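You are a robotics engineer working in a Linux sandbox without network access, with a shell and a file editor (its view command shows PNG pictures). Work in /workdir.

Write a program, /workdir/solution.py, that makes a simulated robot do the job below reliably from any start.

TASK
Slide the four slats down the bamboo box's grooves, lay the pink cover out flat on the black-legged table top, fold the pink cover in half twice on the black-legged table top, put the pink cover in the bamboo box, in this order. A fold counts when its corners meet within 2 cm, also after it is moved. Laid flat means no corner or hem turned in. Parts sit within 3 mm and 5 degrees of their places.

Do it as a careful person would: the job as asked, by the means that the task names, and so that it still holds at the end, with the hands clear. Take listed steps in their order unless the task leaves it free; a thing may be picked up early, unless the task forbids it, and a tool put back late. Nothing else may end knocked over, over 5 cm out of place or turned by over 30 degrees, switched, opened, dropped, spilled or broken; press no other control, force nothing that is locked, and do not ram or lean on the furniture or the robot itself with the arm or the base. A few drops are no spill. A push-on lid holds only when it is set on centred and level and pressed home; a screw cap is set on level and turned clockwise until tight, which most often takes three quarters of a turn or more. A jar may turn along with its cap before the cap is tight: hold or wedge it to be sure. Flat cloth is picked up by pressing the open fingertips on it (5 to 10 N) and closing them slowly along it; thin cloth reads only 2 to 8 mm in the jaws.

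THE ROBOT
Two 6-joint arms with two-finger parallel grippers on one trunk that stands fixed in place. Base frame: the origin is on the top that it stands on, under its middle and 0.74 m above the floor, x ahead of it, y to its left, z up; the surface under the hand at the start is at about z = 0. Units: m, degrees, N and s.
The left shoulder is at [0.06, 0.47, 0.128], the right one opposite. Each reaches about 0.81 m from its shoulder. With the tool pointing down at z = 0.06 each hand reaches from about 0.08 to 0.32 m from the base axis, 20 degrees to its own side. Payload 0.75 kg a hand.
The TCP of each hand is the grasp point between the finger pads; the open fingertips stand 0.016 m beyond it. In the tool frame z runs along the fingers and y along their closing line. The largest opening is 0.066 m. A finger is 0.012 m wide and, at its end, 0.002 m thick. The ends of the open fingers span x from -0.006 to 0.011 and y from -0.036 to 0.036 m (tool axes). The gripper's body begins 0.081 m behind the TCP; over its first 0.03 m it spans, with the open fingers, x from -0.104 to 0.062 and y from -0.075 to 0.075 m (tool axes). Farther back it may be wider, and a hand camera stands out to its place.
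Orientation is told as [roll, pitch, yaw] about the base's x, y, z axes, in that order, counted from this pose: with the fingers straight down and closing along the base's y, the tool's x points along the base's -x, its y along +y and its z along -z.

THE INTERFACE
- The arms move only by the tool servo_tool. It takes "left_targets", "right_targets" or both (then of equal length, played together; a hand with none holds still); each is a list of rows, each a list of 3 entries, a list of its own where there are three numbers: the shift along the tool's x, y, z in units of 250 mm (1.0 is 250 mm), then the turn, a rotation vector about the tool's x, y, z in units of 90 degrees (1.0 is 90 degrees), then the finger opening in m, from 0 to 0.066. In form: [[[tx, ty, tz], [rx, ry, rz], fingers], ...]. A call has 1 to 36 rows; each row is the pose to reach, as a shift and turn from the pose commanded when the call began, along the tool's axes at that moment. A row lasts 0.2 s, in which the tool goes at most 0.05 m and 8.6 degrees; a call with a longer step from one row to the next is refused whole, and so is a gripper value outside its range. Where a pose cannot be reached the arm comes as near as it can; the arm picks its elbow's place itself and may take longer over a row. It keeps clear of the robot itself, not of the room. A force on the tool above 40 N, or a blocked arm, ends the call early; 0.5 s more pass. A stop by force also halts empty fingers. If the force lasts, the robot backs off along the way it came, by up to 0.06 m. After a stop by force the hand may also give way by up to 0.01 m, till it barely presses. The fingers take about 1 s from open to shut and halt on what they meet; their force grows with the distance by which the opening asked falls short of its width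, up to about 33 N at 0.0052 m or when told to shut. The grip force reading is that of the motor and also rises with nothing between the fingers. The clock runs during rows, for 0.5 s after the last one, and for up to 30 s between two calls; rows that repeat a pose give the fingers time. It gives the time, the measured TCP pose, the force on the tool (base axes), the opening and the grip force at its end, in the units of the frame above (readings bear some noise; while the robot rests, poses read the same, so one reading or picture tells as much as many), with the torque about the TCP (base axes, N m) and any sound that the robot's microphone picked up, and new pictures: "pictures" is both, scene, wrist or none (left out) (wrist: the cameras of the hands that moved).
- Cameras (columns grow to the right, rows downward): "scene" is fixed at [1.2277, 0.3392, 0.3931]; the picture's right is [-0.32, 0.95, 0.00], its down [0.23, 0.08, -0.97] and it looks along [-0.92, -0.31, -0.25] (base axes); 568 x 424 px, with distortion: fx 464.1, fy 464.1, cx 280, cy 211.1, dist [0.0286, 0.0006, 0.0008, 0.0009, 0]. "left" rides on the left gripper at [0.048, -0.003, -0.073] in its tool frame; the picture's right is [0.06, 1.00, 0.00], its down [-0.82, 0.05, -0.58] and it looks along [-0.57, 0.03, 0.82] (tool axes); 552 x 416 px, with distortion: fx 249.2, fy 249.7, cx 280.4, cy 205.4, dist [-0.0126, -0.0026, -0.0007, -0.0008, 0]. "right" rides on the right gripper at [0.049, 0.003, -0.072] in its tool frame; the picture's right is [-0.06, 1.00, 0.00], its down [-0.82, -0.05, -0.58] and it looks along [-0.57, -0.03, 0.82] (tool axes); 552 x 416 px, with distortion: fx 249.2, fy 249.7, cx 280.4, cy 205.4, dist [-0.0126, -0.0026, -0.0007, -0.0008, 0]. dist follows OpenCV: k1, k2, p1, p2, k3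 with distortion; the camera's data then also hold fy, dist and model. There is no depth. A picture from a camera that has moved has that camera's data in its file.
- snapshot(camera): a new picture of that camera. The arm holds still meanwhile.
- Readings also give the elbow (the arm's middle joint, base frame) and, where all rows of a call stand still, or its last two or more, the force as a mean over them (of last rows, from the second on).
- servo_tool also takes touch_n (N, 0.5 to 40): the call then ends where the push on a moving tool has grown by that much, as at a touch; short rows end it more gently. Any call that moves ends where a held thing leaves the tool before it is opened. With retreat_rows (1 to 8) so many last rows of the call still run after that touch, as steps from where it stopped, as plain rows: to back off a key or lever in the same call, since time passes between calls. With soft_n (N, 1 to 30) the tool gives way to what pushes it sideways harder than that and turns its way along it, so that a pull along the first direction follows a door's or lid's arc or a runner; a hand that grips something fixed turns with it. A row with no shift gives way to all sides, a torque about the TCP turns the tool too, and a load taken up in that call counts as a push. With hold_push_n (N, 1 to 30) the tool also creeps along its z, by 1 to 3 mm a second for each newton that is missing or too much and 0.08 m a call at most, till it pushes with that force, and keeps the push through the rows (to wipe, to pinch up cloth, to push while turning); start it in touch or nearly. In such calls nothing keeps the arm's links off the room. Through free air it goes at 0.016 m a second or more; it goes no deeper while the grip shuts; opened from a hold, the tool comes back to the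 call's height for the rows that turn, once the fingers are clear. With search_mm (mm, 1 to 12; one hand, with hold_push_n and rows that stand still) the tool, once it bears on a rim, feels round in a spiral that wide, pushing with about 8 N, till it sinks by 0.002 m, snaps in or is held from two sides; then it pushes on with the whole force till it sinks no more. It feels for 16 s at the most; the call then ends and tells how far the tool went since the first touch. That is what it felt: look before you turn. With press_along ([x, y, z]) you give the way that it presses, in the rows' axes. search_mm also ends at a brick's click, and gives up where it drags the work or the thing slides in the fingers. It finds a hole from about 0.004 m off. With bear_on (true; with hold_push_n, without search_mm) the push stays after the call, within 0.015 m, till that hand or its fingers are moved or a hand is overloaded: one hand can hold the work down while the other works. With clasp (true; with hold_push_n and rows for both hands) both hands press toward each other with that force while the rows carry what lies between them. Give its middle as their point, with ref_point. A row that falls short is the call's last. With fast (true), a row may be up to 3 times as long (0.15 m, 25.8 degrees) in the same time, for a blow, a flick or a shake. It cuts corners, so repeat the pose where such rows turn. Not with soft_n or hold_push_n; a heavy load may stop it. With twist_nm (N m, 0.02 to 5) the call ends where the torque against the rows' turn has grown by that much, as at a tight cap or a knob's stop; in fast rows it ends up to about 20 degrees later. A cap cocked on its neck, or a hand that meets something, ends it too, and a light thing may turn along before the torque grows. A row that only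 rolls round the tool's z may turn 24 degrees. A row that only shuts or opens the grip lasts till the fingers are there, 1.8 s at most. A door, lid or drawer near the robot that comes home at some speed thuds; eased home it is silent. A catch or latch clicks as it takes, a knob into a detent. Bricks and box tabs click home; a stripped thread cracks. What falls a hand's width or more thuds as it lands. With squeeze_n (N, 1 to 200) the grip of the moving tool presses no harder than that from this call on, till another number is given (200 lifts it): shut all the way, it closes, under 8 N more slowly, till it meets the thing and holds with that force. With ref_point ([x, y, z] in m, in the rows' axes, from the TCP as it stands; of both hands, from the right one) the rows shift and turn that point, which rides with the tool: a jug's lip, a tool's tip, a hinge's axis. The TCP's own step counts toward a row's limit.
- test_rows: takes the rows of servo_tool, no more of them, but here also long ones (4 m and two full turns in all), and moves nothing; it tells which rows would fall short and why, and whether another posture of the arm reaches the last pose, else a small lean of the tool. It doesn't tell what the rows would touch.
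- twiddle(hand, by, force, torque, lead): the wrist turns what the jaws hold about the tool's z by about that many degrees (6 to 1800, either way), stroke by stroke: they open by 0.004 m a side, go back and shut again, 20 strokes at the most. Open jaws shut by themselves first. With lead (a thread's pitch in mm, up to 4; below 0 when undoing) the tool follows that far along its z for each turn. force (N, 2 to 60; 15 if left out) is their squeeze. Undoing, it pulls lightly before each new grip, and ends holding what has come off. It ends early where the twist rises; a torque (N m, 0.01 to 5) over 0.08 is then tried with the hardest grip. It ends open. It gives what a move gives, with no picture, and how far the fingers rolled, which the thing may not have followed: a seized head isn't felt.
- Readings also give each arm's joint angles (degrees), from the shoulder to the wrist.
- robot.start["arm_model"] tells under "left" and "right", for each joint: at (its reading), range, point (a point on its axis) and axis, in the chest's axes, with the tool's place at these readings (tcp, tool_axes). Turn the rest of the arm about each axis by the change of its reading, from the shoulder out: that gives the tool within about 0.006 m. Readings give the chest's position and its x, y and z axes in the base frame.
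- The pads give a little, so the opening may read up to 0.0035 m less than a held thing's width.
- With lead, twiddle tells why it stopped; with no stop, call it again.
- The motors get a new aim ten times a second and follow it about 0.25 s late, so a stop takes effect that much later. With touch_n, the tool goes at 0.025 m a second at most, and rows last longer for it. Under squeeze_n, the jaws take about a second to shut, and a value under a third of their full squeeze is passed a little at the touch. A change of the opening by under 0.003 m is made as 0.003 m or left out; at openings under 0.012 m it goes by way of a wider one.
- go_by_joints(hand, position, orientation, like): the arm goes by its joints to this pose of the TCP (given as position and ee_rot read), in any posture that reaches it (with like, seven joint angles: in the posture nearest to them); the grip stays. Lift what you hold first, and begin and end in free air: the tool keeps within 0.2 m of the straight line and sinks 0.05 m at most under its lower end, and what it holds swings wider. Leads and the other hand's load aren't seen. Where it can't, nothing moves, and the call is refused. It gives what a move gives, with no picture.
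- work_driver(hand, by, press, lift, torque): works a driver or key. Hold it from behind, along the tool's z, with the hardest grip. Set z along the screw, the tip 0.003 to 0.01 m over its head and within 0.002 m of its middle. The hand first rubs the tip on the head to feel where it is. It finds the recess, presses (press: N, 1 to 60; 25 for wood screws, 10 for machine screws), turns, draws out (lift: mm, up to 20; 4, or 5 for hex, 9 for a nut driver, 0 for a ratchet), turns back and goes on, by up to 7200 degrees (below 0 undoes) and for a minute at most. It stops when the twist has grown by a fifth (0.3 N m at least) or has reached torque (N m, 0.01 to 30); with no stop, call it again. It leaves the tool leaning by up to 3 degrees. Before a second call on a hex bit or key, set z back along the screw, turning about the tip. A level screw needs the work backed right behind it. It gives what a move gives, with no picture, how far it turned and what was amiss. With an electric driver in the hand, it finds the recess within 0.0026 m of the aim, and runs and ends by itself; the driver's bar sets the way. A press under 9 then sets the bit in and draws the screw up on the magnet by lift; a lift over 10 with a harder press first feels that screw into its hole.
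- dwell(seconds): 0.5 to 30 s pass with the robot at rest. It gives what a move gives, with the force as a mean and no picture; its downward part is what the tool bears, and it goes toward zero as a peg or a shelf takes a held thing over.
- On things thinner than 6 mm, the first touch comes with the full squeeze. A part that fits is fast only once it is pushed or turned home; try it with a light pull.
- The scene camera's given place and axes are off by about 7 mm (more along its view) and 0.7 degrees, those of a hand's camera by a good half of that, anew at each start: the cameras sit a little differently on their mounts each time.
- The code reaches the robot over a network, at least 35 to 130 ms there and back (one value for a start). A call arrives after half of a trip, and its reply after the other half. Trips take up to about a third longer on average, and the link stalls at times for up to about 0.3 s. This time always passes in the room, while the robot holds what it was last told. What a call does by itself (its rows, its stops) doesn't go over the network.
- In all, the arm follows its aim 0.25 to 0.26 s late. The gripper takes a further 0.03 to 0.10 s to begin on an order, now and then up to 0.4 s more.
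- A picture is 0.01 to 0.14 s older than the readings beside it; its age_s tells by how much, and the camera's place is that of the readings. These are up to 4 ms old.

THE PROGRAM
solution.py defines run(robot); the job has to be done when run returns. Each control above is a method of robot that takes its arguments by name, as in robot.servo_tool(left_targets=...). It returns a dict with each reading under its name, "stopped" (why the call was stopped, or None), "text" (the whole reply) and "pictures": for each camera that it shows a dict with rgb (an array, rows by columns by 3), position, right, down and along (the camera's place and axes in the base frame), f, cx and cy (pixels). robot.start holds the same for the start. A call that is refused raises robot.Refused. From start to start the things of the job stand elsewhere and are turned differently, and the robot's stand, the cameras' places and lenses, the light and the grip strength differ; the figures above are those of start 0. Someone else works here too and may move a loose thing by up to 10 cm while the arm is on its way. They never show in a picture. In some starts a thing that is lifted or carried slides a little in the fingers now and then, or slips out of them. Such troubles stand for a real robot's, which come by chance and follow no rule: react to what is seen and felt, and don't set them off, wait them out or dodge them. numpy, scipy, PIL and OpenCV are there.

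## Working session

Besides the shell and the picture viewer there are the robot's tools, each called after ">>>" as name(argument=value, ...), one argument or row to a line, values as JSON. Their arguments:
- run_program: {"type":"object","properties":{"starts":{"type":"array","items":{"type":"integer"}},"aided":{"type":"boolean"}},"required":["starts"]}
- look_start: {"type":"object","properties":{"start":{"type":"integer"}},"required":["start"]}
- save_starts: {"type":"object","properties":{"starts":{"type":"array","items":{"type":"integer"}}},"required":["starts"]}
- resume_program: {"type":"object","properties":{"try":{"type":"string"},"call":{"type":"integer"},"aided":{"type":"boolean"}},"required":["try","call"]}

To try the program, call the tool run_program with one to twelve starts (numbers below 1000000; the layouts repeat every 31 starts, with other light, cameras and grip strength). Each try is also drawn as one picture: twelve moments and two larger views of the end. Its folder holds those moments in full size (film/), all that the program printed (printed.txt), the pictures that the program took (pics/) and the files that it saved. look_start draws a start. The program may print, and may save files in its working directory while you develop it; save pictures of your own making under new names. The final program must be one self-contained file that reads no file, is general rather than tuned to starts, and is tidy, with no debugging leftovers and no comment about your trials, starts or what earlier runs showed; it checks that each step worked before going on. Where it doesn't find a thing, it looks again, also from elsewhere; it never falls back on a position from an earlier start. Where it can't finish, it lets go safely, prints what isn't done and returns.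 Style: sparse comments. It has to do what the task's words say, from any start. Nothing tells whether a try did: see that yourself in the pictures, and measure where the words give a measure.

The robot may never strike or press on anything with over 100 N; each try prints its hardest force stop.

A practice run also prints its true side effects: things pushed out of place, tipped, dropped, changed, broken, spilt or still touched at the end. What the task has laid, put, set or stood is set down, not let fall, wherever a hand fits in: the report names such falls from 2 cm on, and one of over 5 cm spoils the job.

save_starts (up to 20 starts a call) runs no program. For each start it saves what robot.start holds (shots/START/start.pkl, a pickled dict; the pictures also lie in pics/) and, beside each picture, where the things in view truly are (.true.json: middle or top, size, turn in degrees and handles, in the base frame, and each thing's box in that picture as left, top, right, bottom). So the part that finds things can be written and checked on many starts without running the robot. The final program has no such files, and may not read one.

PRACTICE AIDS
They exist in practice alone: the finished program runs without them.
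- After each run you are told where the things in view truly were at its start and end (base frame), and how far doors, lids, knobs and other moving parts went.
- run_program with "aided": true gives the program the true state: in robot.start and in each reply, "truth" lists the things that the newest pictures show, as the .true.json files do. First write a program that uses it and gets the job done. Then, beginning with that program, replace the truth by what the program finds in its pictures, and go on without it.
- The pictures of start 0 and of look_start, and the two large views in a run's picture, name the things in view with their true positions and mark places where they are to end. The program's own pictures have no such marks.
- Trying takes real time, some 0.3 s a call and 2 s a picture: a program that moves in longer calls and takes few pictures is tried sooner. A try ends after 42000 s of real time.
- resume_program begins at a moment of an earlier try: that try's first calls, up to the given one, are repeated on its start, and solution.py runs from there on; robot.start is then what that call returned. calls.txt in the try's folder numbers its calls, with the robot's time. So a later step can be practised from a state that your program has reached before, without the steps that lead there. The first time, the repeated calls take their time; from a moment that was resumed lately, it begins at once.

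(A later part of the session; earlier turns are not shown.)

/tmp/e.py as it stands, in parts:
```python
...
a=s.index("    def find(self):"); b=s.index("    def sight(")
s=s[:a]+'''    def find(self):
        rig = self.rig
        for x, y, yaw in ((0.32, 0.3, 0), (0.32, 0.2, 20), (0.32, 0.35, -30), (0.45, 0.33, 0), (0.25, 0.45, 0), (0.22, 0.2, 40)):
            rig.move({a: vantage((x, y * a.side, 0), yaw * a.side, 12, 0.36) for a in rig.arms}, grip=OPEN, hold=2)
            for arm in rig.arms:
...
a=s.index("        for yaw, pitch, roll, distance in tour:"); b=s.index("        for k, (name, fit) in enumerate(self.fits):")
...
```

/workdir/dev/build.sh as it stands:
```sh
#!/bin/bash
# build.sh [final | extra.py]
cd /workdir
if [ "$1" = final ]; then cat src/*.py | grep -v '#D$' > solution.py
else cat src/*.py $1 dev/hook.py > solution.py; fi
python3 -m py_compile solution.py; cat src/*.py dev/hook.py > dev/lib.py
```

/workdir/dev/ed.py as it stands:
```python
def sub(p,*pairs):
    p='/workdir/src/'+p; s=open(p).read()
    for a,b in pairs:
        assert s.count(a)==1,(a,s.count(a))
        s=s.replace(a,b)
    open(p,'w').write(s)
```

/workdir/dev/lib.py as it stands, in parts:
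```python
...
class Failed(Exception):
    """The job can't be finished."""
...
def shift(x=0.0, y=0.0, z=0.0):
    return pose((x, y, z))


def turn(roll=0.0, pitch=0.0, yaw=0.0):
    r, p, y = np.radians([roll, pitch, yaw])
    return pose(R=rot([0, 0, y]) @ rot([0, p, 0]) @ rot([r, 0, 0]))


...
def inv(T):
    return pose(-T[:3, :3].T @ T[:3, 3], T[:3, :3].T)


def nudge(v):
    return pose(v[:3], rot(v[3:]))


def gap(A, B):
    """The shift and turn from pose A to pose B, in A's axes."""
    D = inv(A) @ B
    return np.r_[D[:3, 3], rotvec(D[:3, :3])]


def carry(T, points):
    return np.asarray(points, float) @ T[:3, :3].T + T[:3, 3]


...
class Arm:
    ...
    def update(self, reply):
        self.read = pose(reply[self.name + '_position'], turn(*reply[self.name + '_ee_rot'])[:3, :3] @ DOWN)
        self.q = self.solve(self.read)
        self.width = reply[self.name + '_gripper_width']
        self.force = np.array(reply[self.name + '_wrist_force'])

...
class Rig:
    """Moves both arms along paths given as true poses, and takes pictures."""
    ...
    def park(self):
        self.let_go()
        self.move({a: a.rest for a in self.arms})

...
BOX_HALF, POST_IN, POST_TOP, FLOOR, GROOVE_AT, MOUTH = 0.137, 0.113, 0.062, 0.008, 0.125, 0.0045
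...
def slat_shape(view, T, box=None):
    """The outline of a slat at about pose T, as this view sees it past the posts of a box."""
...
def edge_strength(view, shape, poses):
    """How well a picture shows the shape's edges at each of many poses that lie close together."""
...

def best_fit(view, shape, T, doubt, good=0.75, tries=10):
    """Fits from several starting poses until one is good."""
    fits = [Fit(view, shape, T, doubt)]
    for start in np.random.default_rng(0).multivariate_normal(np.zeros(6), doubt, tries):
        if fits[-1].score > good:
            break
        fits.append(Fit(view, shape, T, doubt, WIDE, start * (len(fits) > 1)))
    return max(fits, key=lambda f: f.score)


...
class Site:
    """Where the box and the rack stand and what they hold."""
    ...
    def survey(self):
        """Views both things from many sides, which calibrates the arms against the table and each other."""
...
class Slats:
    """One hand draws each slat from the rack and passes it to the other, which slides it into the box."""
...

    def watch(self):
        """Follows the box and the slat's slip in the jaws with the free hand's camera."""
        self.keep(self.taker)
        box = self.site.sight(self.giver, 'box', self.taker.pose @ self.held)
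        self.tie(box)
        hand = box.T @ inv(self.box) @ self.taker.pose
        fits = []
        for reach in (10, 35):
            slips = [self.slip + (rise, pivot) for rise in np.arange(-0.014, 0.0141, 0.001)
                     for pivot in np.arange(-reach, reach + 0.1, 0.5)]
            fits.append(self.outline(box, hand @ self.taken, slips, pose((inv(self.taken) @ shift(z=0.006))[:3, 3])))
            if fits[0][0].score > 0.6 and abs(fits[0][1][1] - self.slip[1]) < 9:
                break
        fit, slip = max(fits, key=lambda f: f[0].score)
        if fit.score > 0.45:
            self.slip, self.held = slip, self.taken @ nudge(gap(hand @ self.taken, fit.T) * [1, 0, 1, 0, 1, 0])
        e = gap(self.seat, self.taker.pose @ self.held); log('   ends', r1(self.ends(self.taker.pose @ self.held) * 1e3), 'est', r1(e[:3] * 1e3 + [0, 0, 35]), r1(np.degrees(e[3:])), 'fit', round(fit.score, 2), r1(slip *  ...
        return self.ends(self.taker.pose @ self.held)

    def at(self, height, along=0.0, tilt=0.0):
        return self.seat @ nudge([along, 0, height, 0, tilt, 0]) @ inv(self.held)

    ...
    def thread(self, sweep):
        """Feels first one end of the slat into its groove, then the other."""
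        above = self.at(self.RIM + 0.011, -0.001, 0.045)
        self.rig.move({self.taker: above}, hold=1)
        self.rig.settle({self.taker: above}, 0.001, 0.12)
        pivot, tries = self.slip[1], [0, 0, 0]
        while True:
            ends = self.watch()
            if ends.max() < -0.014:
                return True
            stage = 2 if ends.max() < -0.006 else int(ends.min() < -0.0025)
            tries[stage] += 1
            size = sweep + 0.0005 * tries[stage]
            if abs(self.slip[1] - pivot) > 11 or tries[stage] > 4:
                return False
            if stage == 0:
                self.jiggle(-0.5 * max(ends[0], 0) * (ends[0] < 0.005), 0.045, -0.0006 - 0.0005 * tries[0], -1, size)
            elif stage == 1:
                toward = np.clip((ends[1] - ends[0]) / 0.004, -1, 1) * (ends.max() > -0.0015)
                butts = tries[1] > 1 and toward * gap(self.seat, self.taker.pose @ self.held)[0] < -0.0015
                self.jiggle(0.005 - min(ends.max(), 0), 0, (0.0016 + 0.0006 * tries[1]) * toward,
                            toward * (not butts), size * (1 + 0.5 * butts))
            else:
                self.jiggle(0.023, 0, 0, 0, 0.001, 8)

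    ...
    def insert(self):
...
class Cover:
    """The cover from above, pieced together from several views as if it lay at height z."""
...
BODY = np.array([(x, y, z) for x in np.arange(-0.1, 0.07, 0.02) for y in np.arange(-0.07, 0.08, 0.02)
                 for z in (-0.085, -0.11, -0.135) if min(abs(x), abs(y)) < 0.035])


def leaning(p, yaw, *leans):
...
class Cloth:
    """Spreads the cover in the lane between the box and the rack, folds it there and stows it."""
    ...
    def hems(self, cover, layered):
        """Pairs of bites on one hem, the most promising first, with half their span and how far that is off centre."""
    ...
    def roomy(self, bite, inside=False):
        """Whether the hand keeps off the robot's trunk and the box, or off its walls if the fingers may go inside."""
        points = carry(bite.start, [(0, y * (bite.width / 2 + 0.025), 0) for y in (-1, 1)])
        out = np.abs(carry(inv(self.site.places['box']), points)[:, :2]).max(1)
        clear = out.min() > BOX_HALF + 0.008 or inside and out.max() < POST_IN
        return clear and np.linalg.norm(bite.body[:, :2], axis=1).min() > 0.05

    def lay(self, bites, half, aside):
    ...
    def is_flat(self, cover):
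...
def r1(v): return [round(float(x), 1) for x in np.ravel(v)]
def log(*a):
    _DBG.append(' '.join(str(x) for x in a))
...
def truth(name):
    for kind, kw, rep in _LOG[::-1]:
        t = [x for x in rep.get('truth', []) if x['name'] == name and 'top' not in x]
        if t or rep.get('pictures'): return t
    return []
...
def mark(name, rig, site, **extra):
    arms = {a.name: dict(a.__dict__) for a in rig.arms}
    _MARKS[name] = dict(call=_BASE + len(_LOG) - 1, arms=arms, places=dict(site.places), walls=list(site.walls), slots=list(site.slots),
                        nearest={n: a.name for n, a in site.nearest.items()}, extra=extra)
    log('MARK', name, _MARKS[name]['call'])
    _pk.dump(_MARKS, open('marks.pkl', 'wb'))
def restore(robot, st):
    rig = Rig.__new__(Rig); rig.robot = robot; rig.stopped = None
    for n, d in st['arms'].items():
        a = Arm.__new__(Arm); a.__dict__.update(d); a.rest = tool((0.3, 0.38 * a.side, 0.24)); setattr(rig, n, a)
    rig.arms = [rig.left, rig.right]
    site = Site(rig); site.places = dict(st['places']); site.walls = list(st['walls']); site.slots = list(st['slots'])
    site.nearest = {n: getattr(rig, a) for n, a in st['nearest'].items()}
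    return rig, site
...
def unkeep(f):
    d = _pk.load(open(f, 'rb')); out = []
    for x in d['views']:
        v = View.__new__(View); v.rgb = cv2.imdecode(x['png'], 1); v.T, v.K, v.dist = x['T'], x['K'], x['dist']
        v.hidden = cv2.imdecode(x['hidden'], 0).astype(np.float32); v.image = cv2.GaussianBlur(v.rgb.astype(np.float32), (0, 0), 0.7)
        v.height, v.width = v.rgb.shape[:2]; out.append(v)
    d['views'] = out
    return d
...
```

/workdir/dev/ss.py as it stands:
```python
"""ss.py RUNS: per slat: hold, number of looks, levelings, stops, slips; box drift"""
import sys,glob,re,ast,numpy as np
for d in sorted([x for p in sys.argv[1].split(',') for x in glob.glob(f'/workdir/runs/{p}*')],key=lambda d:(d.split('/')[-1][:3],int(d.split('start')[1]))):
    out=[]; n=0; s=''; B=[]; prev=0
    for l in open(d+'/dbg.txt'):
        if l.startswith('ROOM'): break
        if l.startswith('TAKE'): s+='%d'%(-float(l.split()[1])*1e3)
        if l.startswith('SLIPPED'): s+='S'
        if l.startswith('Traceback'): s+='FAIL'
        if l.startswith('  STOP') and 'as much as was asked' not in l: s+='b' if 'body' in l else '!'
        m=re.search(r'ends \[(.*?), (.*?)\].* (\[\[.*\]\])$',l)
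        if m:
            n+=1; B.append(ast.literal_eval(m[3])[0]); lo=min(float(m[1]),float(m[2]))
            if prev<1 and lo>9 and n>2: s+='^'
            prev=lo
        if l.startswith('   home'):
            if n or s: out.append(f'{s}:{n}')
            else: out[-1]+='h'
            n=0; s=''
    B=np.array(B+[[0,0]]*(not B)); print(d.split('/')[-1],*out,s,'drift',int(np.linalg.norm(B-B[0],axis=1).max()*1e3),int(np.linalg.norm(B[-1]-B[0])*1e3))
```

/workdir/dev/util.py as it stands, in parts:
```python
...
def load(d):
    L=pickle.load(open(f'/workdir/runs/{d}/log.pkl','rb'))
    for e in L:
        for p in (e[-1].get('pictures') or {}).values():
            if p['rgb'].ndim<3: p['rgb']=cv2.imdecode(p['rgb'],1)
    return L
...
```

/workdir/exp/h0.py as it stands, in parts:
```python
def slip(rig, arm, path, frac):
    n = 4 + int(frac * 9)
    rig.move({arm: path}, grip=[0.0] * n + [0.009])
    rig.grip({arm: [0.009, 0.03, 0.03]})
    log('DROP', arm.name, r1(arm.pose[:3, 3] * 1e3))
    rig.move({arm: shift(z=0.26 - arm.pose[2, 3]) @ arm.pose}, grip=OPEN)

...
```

```bash
cd /workdir && cat > /tmp/t.py <<'EOF'
import sys
sys.path.insert(0,'dev')
from ed import sub
sub('30_vision.py',
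("def best_fit(", '''def slid(view, T):
    """How far along its length a slat's ends show from where they would be at pose T."""
    shape, steps = slat_shape(view, T), np.arange(-0.025, 0.0251, 0.0005)
    ends = np.abs(shape.D[:, 0]) < 0.5
    shape.P, shape.D = shape.P[ends], shape.D[ends]
    return steps[edge_strength(view, shape, np.array([T @ shift(x) for x in steps])).argmax()]


def best_fit('''))
sub('40_slats.py',
("    def watch(self):\n", "    def watch(self, lengthwise=False):\n"),
("""nudge(gap(hand @ self.taken, fit.T) * [1, 0, 1, 0, 1, 0])
""", """nudge(gap(hand @ self.taken, fit.T) * [1, 0, 1, 0, 1, 0])
        along = slid(box.view, hand @ self.held) if lengthwise else 0
        if abs(along) > 0.004:
            log('SLID', round(along * 1e3, 1))  #D
            self.taken, self.held = self.taken @ shift(along), self.held @ shift(along)
"""),
("""            self.watch()
            if self.thread(""", """            self.watch(lengthwise=True)
            if self.thread("""),
("pivot, tries = self.slip[1], [0, 0, 0]", "pivot, tries, reach = self.slip[1], [0, 0, 0], max(1, sweep / 0.005)"),
("0.045, -0.0006 - 0.0005 * tries[0], -1, size)", "0.045, -(0.0006 + 0.0005 * tries[0]) * reach, -1, size)"),
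("(0.0016 + 0.0006 * tries[1]) * toward,", "(0.0016 + 0.0006 * tries[1]) * reach * toward,"),
)
sub('60_cloth.py',
("if min(abs(x), abs(y)) < 0.035])\n", "if min(abs(x), abs(y)) < 0.035])\nCAMERA = np.array([(x, y, z) for x, z in ((0.066, -0.06), (0.082, -0.082)) for y in (-0.025, 0, 0.025)])\n"),
("""        points = carry(bite.start, [(0, y * (bite.width / 2 + 0.025), 0) for y in (-1, 1)])
        out = np.abs(carry(inv(self.site.places['box']), points)[:, :2]).max(1)
        clear = out.min() > BOX_HALF + 0.008 or inside and out.max() < POST_IN
        return clear and np.linalg.norm(bite.body[:, :2], axis=1).min() > 0.05
""", """        T = inv(self.site.places['box']) @ bite.start
        out = np.abs(carry(T, [(0, y * (bite.width / 2 + 0.025), 0) for y in (-1, 1)])[:, :2]).max(1)
        hand = carry(T, np.vstack([BODY, CAMERA]))
        return ((out.min() > BOX_HALF + 0.008 or inside and out.max() < POST_IN)
                and ((np.abs(hand[:, :2]).max(1) > BOX_HALF + 0.02) | (hand[:, 2] > POST_TOP + 0.006)).all()
                and np.linalg.norm(bite.body[:, :2], axis=1).min() > 0.05)
"""))
EOF
python3 /tmp/t.py; dev/build.sh exp/none.py; ls runs/*/k_*flat*.pkl | cut -d/ -f2 | cut -d_ -f1 | uniq -c | tr '\n' ' '
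cat > dev/ro.py <<'EOF'
"""how the new clearance test changes the choice of bites on logged heaps"""
import sys,glob,pickle,os
sys.path.insert(0,'dev')
import lib
from lib import *
new=Cloth.roomy
def old(self,bite,inside=False):
    points = carry(bite.start, [(0, y * (bite.width / 2 + 0.025), 0) for y in (-1, 1)])
    out = np.abs(carry(inv(self.site.places['box']), points)[:, :2]).max(1)
    return (out.min() > BOX_HALF + 0.008 or inside and out.max() < POST_IN) and np.linalg.norm(bite.body[:, :2], axis=1).min() > 0.05
N={}
for f in sorted(x for p in sys.argv[1].split(',') for x in glob.glob(f'runs/{p}*/k_*flat*.pkl')):
    d=unkeep(f); st=list(pickle.load(open(os.path.dirname(f)+'/marks.pkl','rb')).values())[-1]
    rig,site=restore(None,st); site.places['box']=d['box']; cl=Cloth(rig,site); cover=Cover(d['views'],0.004)
    if not cover.found or cl.is_flat(cover): continue
    r=[]
    for fn in (old,new):
        Cloth.roomy=fn; o=cl.hems(cover,False); r.append([(r1(b.pin[:2]*1e3),round(b.tilt)) for b in o[0][0]] if o else None)
    k=d['tag']=='flat0'; N.setdefault(k,[]).append(r[0]!=r[1])
    if r[0]!=r[1]: print(f,*r)
print({k:(len(v),sum(v)) for k,v in N.items()})
EOF
python3 dev/ro.py 058,067,056
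```

```text
      5 049     295 051     113 053     228 054     222 055      19 056      17 057      35 058       6 067       1 069 runs/056_start22/k_0046_flat0.pkl [([450.8, 7.8], 20), ([372.2, -151.0], 20)] None
runs/056_start23/k_0046_flat0.pkl [([449.6, 4.6], 20), ([371.4, -153.7], 20)] None
runs/056_start24/k_0046_flat0.pkl [([448.5, 5.9], 20), ([370.2, -152.8], 20)] None
runs/056_start25/k_0045_flat0.pkl [([446.8, 2.4], 20), ([368.0, -155.5], 20)] None
runs/056_start26/k_0046_flat0.pkl [([444.5, 1.0], 20), ([365.5, -157.4], 20)] None
runs/056_start27/k_0046_flat0.pkl [([444.9, 6.0], 20), ([367.7, -153.5], 20)] [([429.9, 42.2], 30), ([463.3, -74.8], 30)]
runs/056_start28/k_0043_flat0.pkl [([445.3, 7.0], 20), ([368.2, -153.4], 20)] [([430.4, 42.8], 30), ([464.4, -76.5], 30)]
runs/056_start29/k_0045_flat0.pkl [([438.2, 4.2], 20), ([361.0, -155.9], 20)] None
runs/058_start48/k_0262_flat0.pkl [([441.7, 3.3], 20), ([361.7, -154.2], 20)] None
runs/058_start49/k_0274_flat0.pkl [([446.5, -5.6], 20), ([364.6, -161.9], 20)] None
runs/058_start50/k_0240_flat0.pkl [([440.5, 4.9], 20), ([363.3, -155.2], 20)] None
runs/058_start52/k_0237_flat0.pkl [([440.0, -1.8], 20), ([360.1, -160.2], 20)] None
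runs/058_start53/k_0211_flat0.pkl [([450.1, 7.6], 20), ([373.1, -151.8], 20)] [([435.4, 44.7], 30), ([469.1, -75.6], 30)]
runs/058_start54/k_0229_flat0.pkl [([449.6, 5.4], 20), ([372.2, -154.0], 20)] None
runs/058_start56/k_0226_flat0.pkl [([445.6, 3.8], 20), ([367.0, -154.7], 20)] None
runs/058_start57/k_0251_flat0.pkl [([444.7, 0.6], 20), ([364.8, -157.6], 20)] None
runs/058_start57/k_0340_flat1.pkl [([315.8, -33.0], 29), ([302.5, -172.1], 29)] None
runs/058_start57/k_0352_flat1.pkl [([324.4, -19.3], 23), ([311.7, -179.5], 23)] None
runs/058_start57/k_0366_flat1.pkl [([241.9, -73.2], 30), ([313.8, -186.1], 30)] None
runs/058_start57/k_0377_flat1.pkl [([259.1, 15.9], 11), ([323.6, -183.6], 11)] None
runs/058_start57/k_0390_flat2.pkl [([263.9, 22.9], 11), ([318.9, -180.2], 11)] None
runs/058_start58/k_0234_flat0.pkl [([445.9, 6.3], 20), ([367.7, -153.9], 20)] None
runs/058_start59/k_0226_flat0.pkl [([446.9, 6.9], 20), ([368.2, -152.9], 20)] None
runs/067_start115/k_0224_flat0.pkl [([450.8, 8.0], 20), ([373.1, -151.6], 20)] None
runs/067_start117/k_0244_flat0.pkl [([447.3, 4.6], 20), ([369.3, -154.2], 20)] None
{True: (20, 20), False: (16, 5)}
```

```bash
cd /workdir && cat > /tmp/c.py <<'EOF'
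import sys,glob,pickle,os
sys.path.insert(0,'dev')
from lib import *
np.set_printoptions(precision=1,suppress=True,linewidth=200)
st=pickle.load(open('runs/067_start117/marks.pkl','rb'))['end']; rig,site=restore(None,st)
L=pickle.load(open('runs/071_start117/log.pkl','rb')); a=rig.right; a.update(L[0][2])
box=shift(0.321,-0.404)@turn(yaw=1)
def dist(T,P):
    p=carry(T,P); d=np.c_[np.abs(p[:,:2])-BOX_HALF,p[:,2]-POST_TOP]
    return 1e3*(np.linalg.norm(np.maximum(d,0),axis=1)+np.minimum(d.max(1),0))
P=np.array([(0.049,0,-0.072),(0.062,0,-0.081),(0.056,0,-0.066)])
T=inv(box)@a.pose; print('lean',np.degrees(np.arccos(-T[2,2])),carry(T,P)*1e3,dist(T,P),dist(T,BODY).min())
def old(self,bite,inside=False):
    points = carry(bite.start, [(0, y * (bite.width / 2 + 0.025), 0) for y in (-1, 1)])
    out = np.abs(carry(inv(self.site.places['box']), points)[:, :2]).max(1)
    return (out.min() > BOX_HALF + 0.008 or inside and out.max() < POST_IN) and np.linalg.norm(bite.body[:, :2], axis=1).min() > 0.05
Cloth.roomy=old
for f in sorted(glob.glob('runs/058*/k_*flat*.pkl')+glob.glob('runs/067*/k_*flat0.pkl')):
    d=unkeep(f); st=list(pickle.load(open(os.path.dirname(f)+'/marks.pkl','rb')).values())[-1]
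    rig,site=restore(None,st); site.places['box']=d['box']; cl=Cloth(rig,site); cover=Cover(d['views'],0.004)
    if not cover.found or cl.is_flat(cover): continue
    o=cl.hems(cover,False)
    if o: b=o[0][0][1]; T=inv(d['box'])@b.start; print(f[5:],round(b.tilt),dist(T,P),dist(T,BODY).min().round(1))
EOF
python3 /tmp/c.py; python3 -c "
import cv2,glob,numpy as np
s=cv2.imread(glob.glob('/workdir/runs/071_start117/d_*w_scene.png')[0])
cv2.imwrite('/tmp/m.png',(255*(cv2.resize(s[190:310,100:300],None,fx=5,fy=5,interpolation=cv2.INTER_CUBIC)/255)**0.6).astype(np.uint8))"
```

```text
lean 30.29375960667565 [[124.8 102.4  62.9]
 [123.9  86.7  64.1]
 [124.7  99.4  54.1]] [ 0.9  2.1 -7.9] 6.287842345311823
058_start48/k_0262_flat0.pkl 20 [54.4 47.4 52.3] 23.8
058_start49/k_0274_flat0.pkl 20 [46.5 39.7 44.4] 17.5
058_start50/k_0240_flat0.pkl 20 [50.3 43.7 48.2] 20.6
058_start52/k_0237_flat0.pkl 20 [48.2 41.8 46.2] 18.9
058_start53/k_0211_flat0.pkl 20 [46.7 39.8 44.5] 17.8
058_start54/k_0229_flat0.pkl 20 [45.3 38.9 43.2] 16.8
058_start56/k_0226_flat0.pkl 20 [51.7 45.4 49.8] 21.6
058_start57/k_0251_flat0.pkl 20 [45.2 39.  43.2] 16.7
058_start57/k_0325_flat1.pkl 39 [56.9 41.2 55.2] 21.9
058_start57/k_0340_flat1.pkl 29 [ 0.  -5.4 -3.1] -2.5
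058_start57/k_0352_flat1.pkl 23 [ 1.6  4.8 -4.5] 7.6
058_start57/k_0366_flat1.pkl 30 [ -8.2  -6.9 -16.3] -4.0
058_start57/k_0377_flat1.pkl 11 [18.1 23.1  9.7] 25.8
058_start57/k_0390_flat2.pkl 11 [19.8 23.3 11.2] 26.0
058_start57/k_0403_flat3.pkl 0 [230.1 227.4 226.7] 184.8
058_start57/k_0415_flat3.pkl 0 [247.2 241.4 242.4] 210.3
058_start57/k_0441_flat3.pkl 0 [46.  43.9 36.9] 46.8
058_start57/k_0456_flat4.pkl 0 [262.1 260.5 259.4] 211.1
058_start57/k_0530_flat5.pkl 24 [80.8 68.1 77.2] 54.9
058_start57/k_0545_flat5.pkl 0 [28.2 36.7 21.7] 39.1
058_start58/k_0234_flat0.pkl 20 [50.4 43.9 48.2] 20.8
058_start59/k_0226_flat0.pkl 20 [54.  47.5 51.9] 23.7
067_start115/k_0224_flat0.pkl 20 [46.8 40.6 44.8] 17.9
067_start117/k_0244_flat0.pkl 20 [51.3 45.  49.3] 21.2
```

View /tmp/m.png

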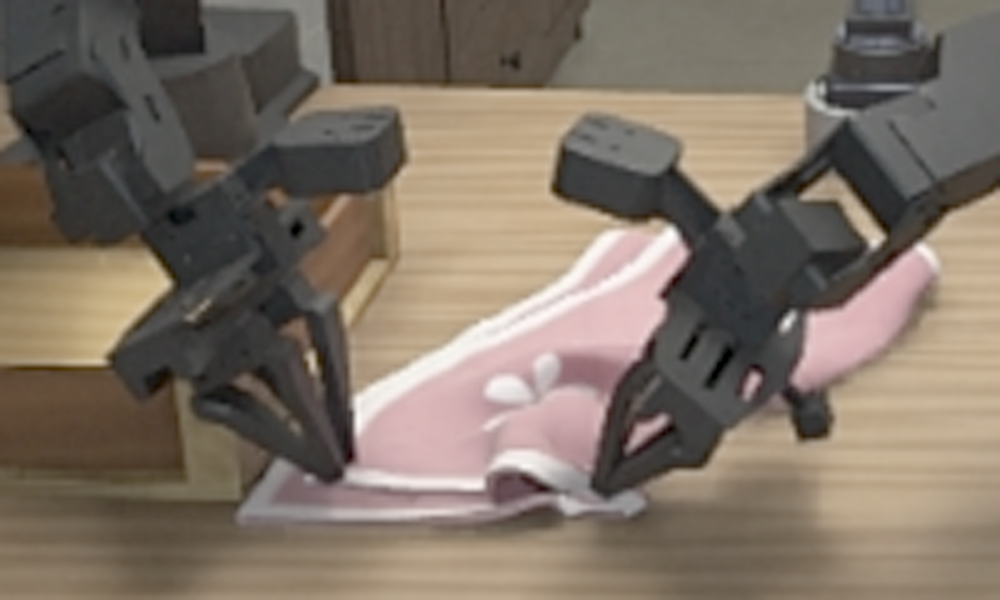

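```bash
cd /workdir && cat > /tmp/t.py <<'EOF'
import sys
sys.path.insert(0,'dev')
from ed import sub
sub('60_cloth.py',
("CAMERA = np.array([(x, y, z) for x, z in ((0.066, -0.06), (0.082, -0.082)) for y in (-0.025, 0, 0.025)])\n", ""),
("""        hand = carry(T, np.vstack([BODY, CAMERA]))
        return ((out.min() > BOX_HALF + 0.008 or inside and out.max() < POST_IN)
                and ((np.abs(hand[:, :2]).max(1) > BOX_HALF + 0.02) | (hand[:, 2] > POST_TOP + 0.006)).all()
                and np.linalg.norm(bite.body[:, :2], axis=1).min() > 0.05)
""", """        body, camera = (np.linalg.norm(np.maximum(np.abs(carry(T, P)) - [BOX_HALF, BOX_HALF, POST_TOP], 0), axis=-1).min()
                        for P in (BODY, bite.arm.lens[:3, 3]))
        return ((out.min() > BOX_HALF + 0.008 or inside and out.max() < POST_IN) and body > 0.004 and camera > 0.018
                and np.linalg.norm(bite.body[:, :2], axis=1).min() > 0.05)
"""))
EOF
python3 /tmp/t.py; dev/build.sh exp/none.py; python3 dev/ro.py 058,067,056,057
cat > exp/inject.py <<'EOF'
# slats only, with a false idea of where along the jaws each slat sits
_cg = Slats.check_grip
def _check(self):
    _cg(self)
    d = _RNG.choice([-1, 1]) * _RNG.uniform(0.005, 0.013); log('INJECT', round(d * 1e3, 1))
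    self.held = self.taken = self.held @ shift(d)
Slats.check_grip = _check
def run(robot):
    globals()['_RNG'] = np.random.default_rng(int(abs(robot.start['left_position'][0]) * 1e4))
    rig = Rig(robot); site = Site(rig); site.survey()
    Slats(rig, site).run(); mark('slats', rig, site)
EOF
dev/build.sh exp/inject.py
```

```text
runs/058_start57/k_0340_flat1.pkl [([315.8, -33.0], 29), ([302.5, -172.1], 29)] None
runs/058_start57/k_0352_flat1.pkl [([324.4, -19.3], 23), ([311.7, -179.5], 23)] None
runs/058_start57/k_0366_flat1.pkl [([241.9, -73.2], 30), ([313.8, -186.1], 30)] None
{True: (28, 0), False: (17, 3)}
```

>>> run_program(
  starts=[78,79,80,81,82,83],
  aided=true,
)

```text
start 78: the program ran to its end; ended at 440 s after 225 calls; force stops 0; side effects: none; picture: runs/072_start78/film.png
truly, at the start (base frame, m): side slat middle [0.27, 0.353, 0.034], turned 3.0 degrees; side slat middle [0.273, 0.303, 0.034], turned 3.0 degrees; side slat middle [0.276, 0.253, 0.034], turned 3.0 degrees; side slat middle [0.278, 0.203, 0.034], turned 3.0 degrees; pink cover middle [0.355, -0.059, 0.021], its own corners [[0.281, 0.054, 0.04], [0.318, -0.106, 0.003], [0.369, -0.193, 0.003], [0.449, 0.079, 0.01]], 32% lying open; black-legged table top top [0.29, -0.05, 0.0], turned -90.0 degrees; bamboo box top [0.305, -0.4, 0.009], turned 0.0 degrees; slat insert middle [0.274, 0.278, 0.012], turned -87.0 degrees; bamboo box middle [0.305, -0.4, 0.031], turned -90.0 degrees; yellow t-shirt middle [0.594, -0.5, 0.035], its own corners (two of the hem, then the upper outer ends) [[0.513, -0.495, 0.002], [0.589, -0.477, 0.001], [0.61, -0.598, 0.001], [0.533, -0.427, 0.003]], the middle of its top edge [0.686, -0.552, 0.002], 17% lying open
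truly, at the end (base frame, m): side slat middle [0.311, -0.279, 0.035], turned -178.0 degrees; side slat middle [0.191, -0.408, 0.035], turned -88.0 degrees; side slat middle [0.441, -0.399, 0.035], turned -88.0 degrees; side slat middle [0.32, -0.528, 0.035], turned -178.0 degrees; pink cover middle [0.355, -0.059, 0.021], its own corners [[0.281, 0.054, 0.04], [0.318, -0.106, 0.003], [0.369, -0.193, 0.003], [0.449, 0.079, 0.01]], 32% lying open; bamboo box top [0.316, -0.403, 0.009], turned 2.0 degrees; bamboo box middle [0.316, -0.403, 0.031], turned -88.0 degrees; yellow t-shirt middle [0.594, -0.5, 0.035], its own corners (two of the hem, then the upper outer ends) [[0.513, -0.495, 0.002], [0.589, -0.477, 0.001], [0.61, -0.598, 0.001], [0.533, -0.427, 0.003]], the middle of its top edge [0.686, -0.552, 0.002], 17% lying open

start 79: the program ran to its end; ended at 443 s after 220 calls; force stops 0; side effects: none; picture: runs/072_start79/film.png
truly, at the start (base frame, m): side slat middle [0.383, 0.348, 0.034], turned -5.0 degrees; side slat middle [0.379, 0.299, 0.034], turned -5.0 degrees; side slat middle [0.374, 0.249, 0.034], turned -5.0 degrees; side slat middle [0.37, 0.199, 0.034], turned -5.0 degrees; pink cover middle [0.355, -0.059, 0.021], its own corners [[0.281, 0.054, 0.04], [0.318, -0.106, 0.003], [0.369, -0.193, 0.003], [0.449, 0.079, 0.01]], 32% lying open; black-legged table top top [0.29, -0.05, 0.0], turned -90.0 degrees; bamboo box top [0.305, -0.4, 0.009], turned 0.0 degrees; slat insert middle [0.376, 0.274, 0.012], turned -95.0 degrees; bamboo box middle [0.305, -0.4, 0.031], turned -90.0 degrees; yellow t-shirt middle [0.594, -0.5, 0.035], its own corners (two of the hem, then the upper outer ends) [[0.513, -0.495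, 0.002], [0.589, -0.477, 0.001], [0.61, -0.598, 0.001], [0.533, -0.427, 0.003]], the middle of its top edge [0.686, -0.552, 0.002], 17% lying open
truly, at the end (base frame, m): side slat middle [0.315, -0.275, 0.035], turned -179.0 degrees; side slat middle [0.19, -0.401, 0.035], turned -89.0 degrees; side slat middle [0.441, -0.399, 0.035], turned -89.0 degrees; side slat middle [0.318, -0.525, 0.035], turned -179.0 degrees; pink cover middle [0.355, -0.059, 0.021], its own corners [[0.281, 0.054, 0.04], [0.318, -0.106, 0.003], [0.369, -0.193, 0.003], [0.449, 0.079, 0.01]], 32% lying open; bamboo box top [0.316, -0.4, 0.009], turned 1.0 degrees; bamboo box middle [0.316, -0.4, 0.031], turned -89.0 degrees; yellow t-shirt middle [0.594, -0.5, 0.035], its own corners (two of the hem, then the upper outer ends) [[0.513, -0.495, 0.002], [0.589, -0.477, 0.001], [0.61, -0.598, 0.001], [0.533, -0.427, 0.003]], the middle of its top edge [0.686, -0.552, 0.002], 17% lying open

start 80: the program ran to its end; ended at 453 s after 239 calls; force stops 0; side effects: none; picture: runs/072_start80/film.png
truly, at the start (base frame, m): side slat middle [0.298, 0.335, 0.034], turned 4.0 degrees; side slat middle [0.301, 0.285, 0.034], turned 4.0 degrees; side slat middle [0.304, 0.235, 0.034], turned 4.0 degrees; side slat middle [0.308, 0.185, 0.034], turned 4.0 degrees; pink cover middle [0.355, -0.059, 0.021], its own corners [[0.281, 0.054, 0.04], [0.318, -0.106, 0.003], [0.369, -0.193, 0.003], [0.449, 0.079, 0.01]], 32% lying open; black-legged table top top [0.29, -0.05, 0.0], turned -90.0 degrees; bamboo box top [0.305, -0.4, 0.009], turned 0.0 degrees; bamboo box middle [0.305, -0.4, 0.031], turned -90.0 degrees; yellow t-shirt middle [0.594, -0.5, 0.035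], its own corners (two of the hem, then the upper outer ends) [[0.513, -0.495, 0.002], [0.589, -0.477, 0.001], [0.61, -0.598, 0.001], [0.533, -0.427, 0.003]], the middle of its top edge [0.686, -0.552, 0.002], 17% lying open; slat insert middle [0.303, 0.26, 0.012], turned -86.0 degrees
truly, at the end (base frame, m): side slat middle [0.321, -0.27, 0.035], turned -179.0 degrees; side slat middle [0.198, -0.396, 0.035], turned -89.0 degrees; side slat middle [0.447, -0.393, 0.035], turned -89.0 degrees; side slat middle [0.324, -0.52, 0.035], turned -179.0 degrees; pink cover middle [0.355, -0.059, 0.021], its own corners [[0.281, 0.054, 0.04], [0.318, -0.106, 0.003], [0.369, -0.193, 0.003], [0.449, 0.079, 0.01]], 32% lying open; bamboo box top [0.322, -0.395, 0.009], turned 1.0 degrees; bamboo box middle [0.322, -0.395, 0.031], turned -89.0 degrees; yellow t-shirt middle [0.594, -0.5, 0.035], its own corners (two of the hem, then the upper outer ends) [[0.513, -0.495, 0.002], [0.589, -0.477, 0.001], [0.61, -0.598, 0.001], [0.533, -0.427, 0.003]], the middle of its top edge [0.686, -0.552, 0.002], 17% lying open; slat insert middle [0.303, 0.26, 0.012], turned -86.0 degrees

start 81: the program ran to its end; ended at 384 s after 205 calls; force stops 0; side effects: none; picture: runs/072_start81/film.png
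truly, at the start (base frame, m): side slat middle [0.295, 0.35, 0.034], turned -8.0 degrees; side slat middle [0.288, 0.301, 0.034], turned -8.0 degrees; side slat middle [0.281, 0.251, 0.034], turned -8.0 degrees; side slat middle [0.274, 0.202, 0.034], turned -8.0 degrees; pink cover middle [0.355, -0.059, 0.021], its own corners [[0.281, 0.054, 0.04], [0.318, -0.106, 0.003], [0.369, -0.193, 0.003], [0.449, 0.079, 0.01]], 32% lying open; bamboo box top [0.305, -0.4, 0.009], turned 0.0 degrees; bamboo box middle [0.305, -0.4, 0.031], turned -90.0 degrees; slat insert middle [0.285, 0.276, 0.012], turned -98.0 degrees; yellow t-shirt middle [0.594, -0.5, 0.035], its own corners (two of the hem, then the upper outer ends) [[0.513, -0.495, 0.002], [0.589, -0.477, 0.001], [0.61, -0.598, 0.001], [0.533, -0.427, 0.003]], the middle of its top edge [0.686, -0.552, 0.002], 17% lying open
truly, at the end (base frame, m): side slat middle [0.323, -0.275, 0.035], turned -180.0 degrees; side slat middle [0.448, -0.4, 0.035], turned -90.0 degrees; side slat middle [0.198, -0.399, 0.035], turned -90.0 degrees; side slat middle [0.323, -0.524, 0.035], turned 180.0 degrees; pink cover middle [0.355, -0.059, 0.021], its own corners [[0.281, 0.054, 0.04], [0.318, -0.106, 0.003], [0.369, -0.193, 0.003], [0.449, 0.079, 0.01]], 32% lying open; bamboo box top [0.323, -0.4, 0.009], turned 0.0 degrees; bamboo box middle [0.323, -0.4, 0.031], turned -90.0 degrees; yellow t-shirt middle [0.594, -0.5, 0.035], its own corners (two of the hem, then the upper outer ends) [[0.513, -0.495, 0.002], [0.589, -0.477, 0.001], [0.61, -0.598, 0.001], [0.533, -0.427, 0.003]], the middle of its top edge [0.686, -0.552, 0.002], 17% lying open

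start 82: the program ran to its end; ended at 432 s after 221 calls; force stops 0; side effects: none; picture: runs/072_start82/film.png
truly, at the start (base frame, m): side slat middle [0.305, 0.356, 0.034], turned 5.0 degrees; side slat middle [0.31, 0.307, 0.034], turned 5.0 degrees; side slat middle [0.314, 0.257, 0.034], turned 5.0 degrees; side slat middle [0.319, 0.207, 0.034], turned 5.0 degrees; pink cover middle [0.355, -0.059, 0.021], its own corners [[0.281, 0.054, 0.04], [0.318, -0.106, 0.003], [0.369, -0.193, 0.003], [0.449, 0.079, 0.01]], 32% lying open; bamboo box top [0.305, -0.4, 0.009], turned 0.0 degrees; slat insert middle [0.312, 0.282, 0.012], turned -85.0 degrees; bamboo box middle [0.305, -0.4, 0.031], turned -90.0 degrees; yellow t-shirt middle [0.594, -0.5, 0.035], its own corners (two of the hem, then the upper outer ends) [[0.513, -0.495, 0.002], [0.589, -0.477, 0.001], [0.61, -0.598, 0.001], [0.533, -0.427, 0.003]], the middle of its top edge [0.686, -0.552, 0.002], 17% lying open
truly, at the end (base frame, m): side slat middle [0.321, -0.277, 0.035], turned -179.0 degrees; side slat middle [0.199, -0.405, 0.035], turned -89.0 degrees; side slat middle [0.449, -0.399, 0.035], turned -88.0 degrees; side slat middle [0.327, -0.527, 0.035], turned -179.0 degrees; pink cover middle [0.355, -0.059, 0.021], its own corners [[0.281, 0.054, 0.04], [0.318, -0.106, 0.003], [0.369, -0.193, 0.003], [0.449, 0.079, 0.01]], 32% lying open; bamboo box top [0.324, -0.402, 0.009], turned 1.0 degrees; bamboo box middle [0.324, -0.402, 0.031], turned -89.0 degrees; yellow t-shirt middle [0.594, -0.5, 0.035], its own corners (two of the hem, then the upper outer ends) [[0.513, -0.495, 0.002], [0.589, -0.477, 0.001], [0.61, -0.598, 0.001], [0.533, -0.427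, 0.003]], the middle of its top edge [0.686, -0.552, 0.002], 17% lying open

start 83: the program ran to its end; ended at 414 s after 217 calls; force stops 0; side effects: none; picture: runs/072_start83/film.png
truly, at the start (base frame, m): side slat middle [0.279, 0.357, 0.034], turned 9.0 degrees; side slat middle [0.286, 0.308, 0.034], turned 9.0 degrees; side slat middle [0.294, 0.259, 0.034], turned 9.0 degrees; side slat middle [0.302, 0.209, 0.034], turned 9.0 degrees; pink cover middle [0.355, -0.059, 0.021], its own corners [[0.281, 0.054, 0.04], [0.318, -0.106, 0.003], [0.369, -0.193, 0.003], [0.449, 0.079, 0.01]], 32% lying open; bamboo box top [0.305, -0.4, 0.009], turned 0.0 degrees; slat insert middle [0.29, 0.283, 0.012], turned -81.0 degrees; bamboo box middle [0.305, -0.4, 0.031], turned -90.0 degrees; yellow t-shirt middle [0.594, -0.5, 0.035], its own corners (two of the hem, then the upper outer ends) [[0.513, -0.495, 0.002], [0.589, -0.477, 0.001], [0.61, -0.598, 0.001], [0.533, -0.427, 0.003]], the middle of its top edge [0.686, -0.552, 0.002], 17% lying open
truly, at the end (base frame, m): side slat middle [0.323, -0.269, 0.035], turned -179.0 degrees; side slat middle [0.2, -0.396, 0.035], turned -89.0 degrees; side slat middle [0.449, -0.392, 0.035], turned -89.0 degrees; side slat middle [0.327, -0.519, 0.035], turned -179.0 degrees; pink cover middle [0.355, -0.059, 0.021], its own corners [[0.281, 0.054, 0.04], [0.318, -0.106, 0.003], [0.369, -0.193, 0.003], [0.449, 0.079, 0.01]], 32% lying open; bamboo box top [0.325, -0.394, 0.009], turned 1.0 degrees; bamboo box middle [0.325, -0.394, 0.031], turned -89.0 degrees; yellow t-shirt middle [0.594, -0.5, 0.035], its own corners (two of the hem, then the upper outer ends) [[0.513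, -0.495, 0.002], [0.589, -0.477, 0.001], [0.61, -0.598, 0.001], [0.533, -0.427, 0.003]], the middle of its top edge [0.686, -0.552, 0.002], 17% lying open
```

```bash
cd /workdir; python3 dev/ss.py 072; for d in runs/072*; do grep -h "^INJECT\|^SLID" $d/dbg.txt | sed 's/INJECT/|/; s/SLID/s/' | tr '\n' ' '; echo; done
```

```text
072_start78 15:8 :10 :9 :9  drift 13 11
072_start79 15:9 :7 :9 :7  drift 11 11
072_start80 15:8 :8 ^:15 :8  drift 18 17
072_start81 25:8 :8 :7 :8  drift 19 18
072_start82 15:9 :9 :8 :9  drift 21 19
072_start83 20:8 :7 :8 :8  drift 21 20
| -11.7 s 7.5 | -12.9 s 10.5 | -12.6 s 10.0 | 8.7 s -9.5 
| -11.1 s 13.5 | -7.4 s 8.0 | 7.8 s -9.0 | -5.1 s 7.0 
| -7.0 s 5.0 | -13.0 s 10.0 | -6.2 s 5.5 | 7.9 s -6.5 
| -12.5 s 9.0 | 8.7 s -10.5 | -10.2 s 4.5 | 5.9 s -5.5 
| -5.2 | 7.5 s -8.0 | -10.3 s 9.5 | -11.2 s 11.0 
| -9.7 s 7.5 | 7.7 s -6.0 | -10.5 s 9.5 | 7.8 s -8.5 
```

```bash
cd /workdir && mkdir -p old/src_ctx12b && cp src/*.py old/src_ctx12b/ && cat > exp/loop.py <<'EOF'
_look0 = Cloth.look
def _look(self, z):
    self.looks = getattr(self, 'looks', 0) + 1
    if self.looks > 70: raise Failed('enough')
    c = _look0(self, z); log('BOXAT', [(t['centre'][:2], t['yaw']) for t in truth('bamboo box')]); return c
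Cloth.look = _look
def run(robot):
    globals()['peek'] = lambda *a, **k: None
    rig = Rig(robot); site = Site(rig); site.survey()
    Slats(rig, site).run(); mark('slats', rig, site)
    cloth = Cloth(rig, site)
    for cycle in range(2):
        cloth.limit = 0.018; log('VARIANT', cycle)
        cloth.run(); cloth.make_room = lambda: None
    rig.park()
EOF
dev/build.sh exp/loop.py
```

```text
(no output)
```

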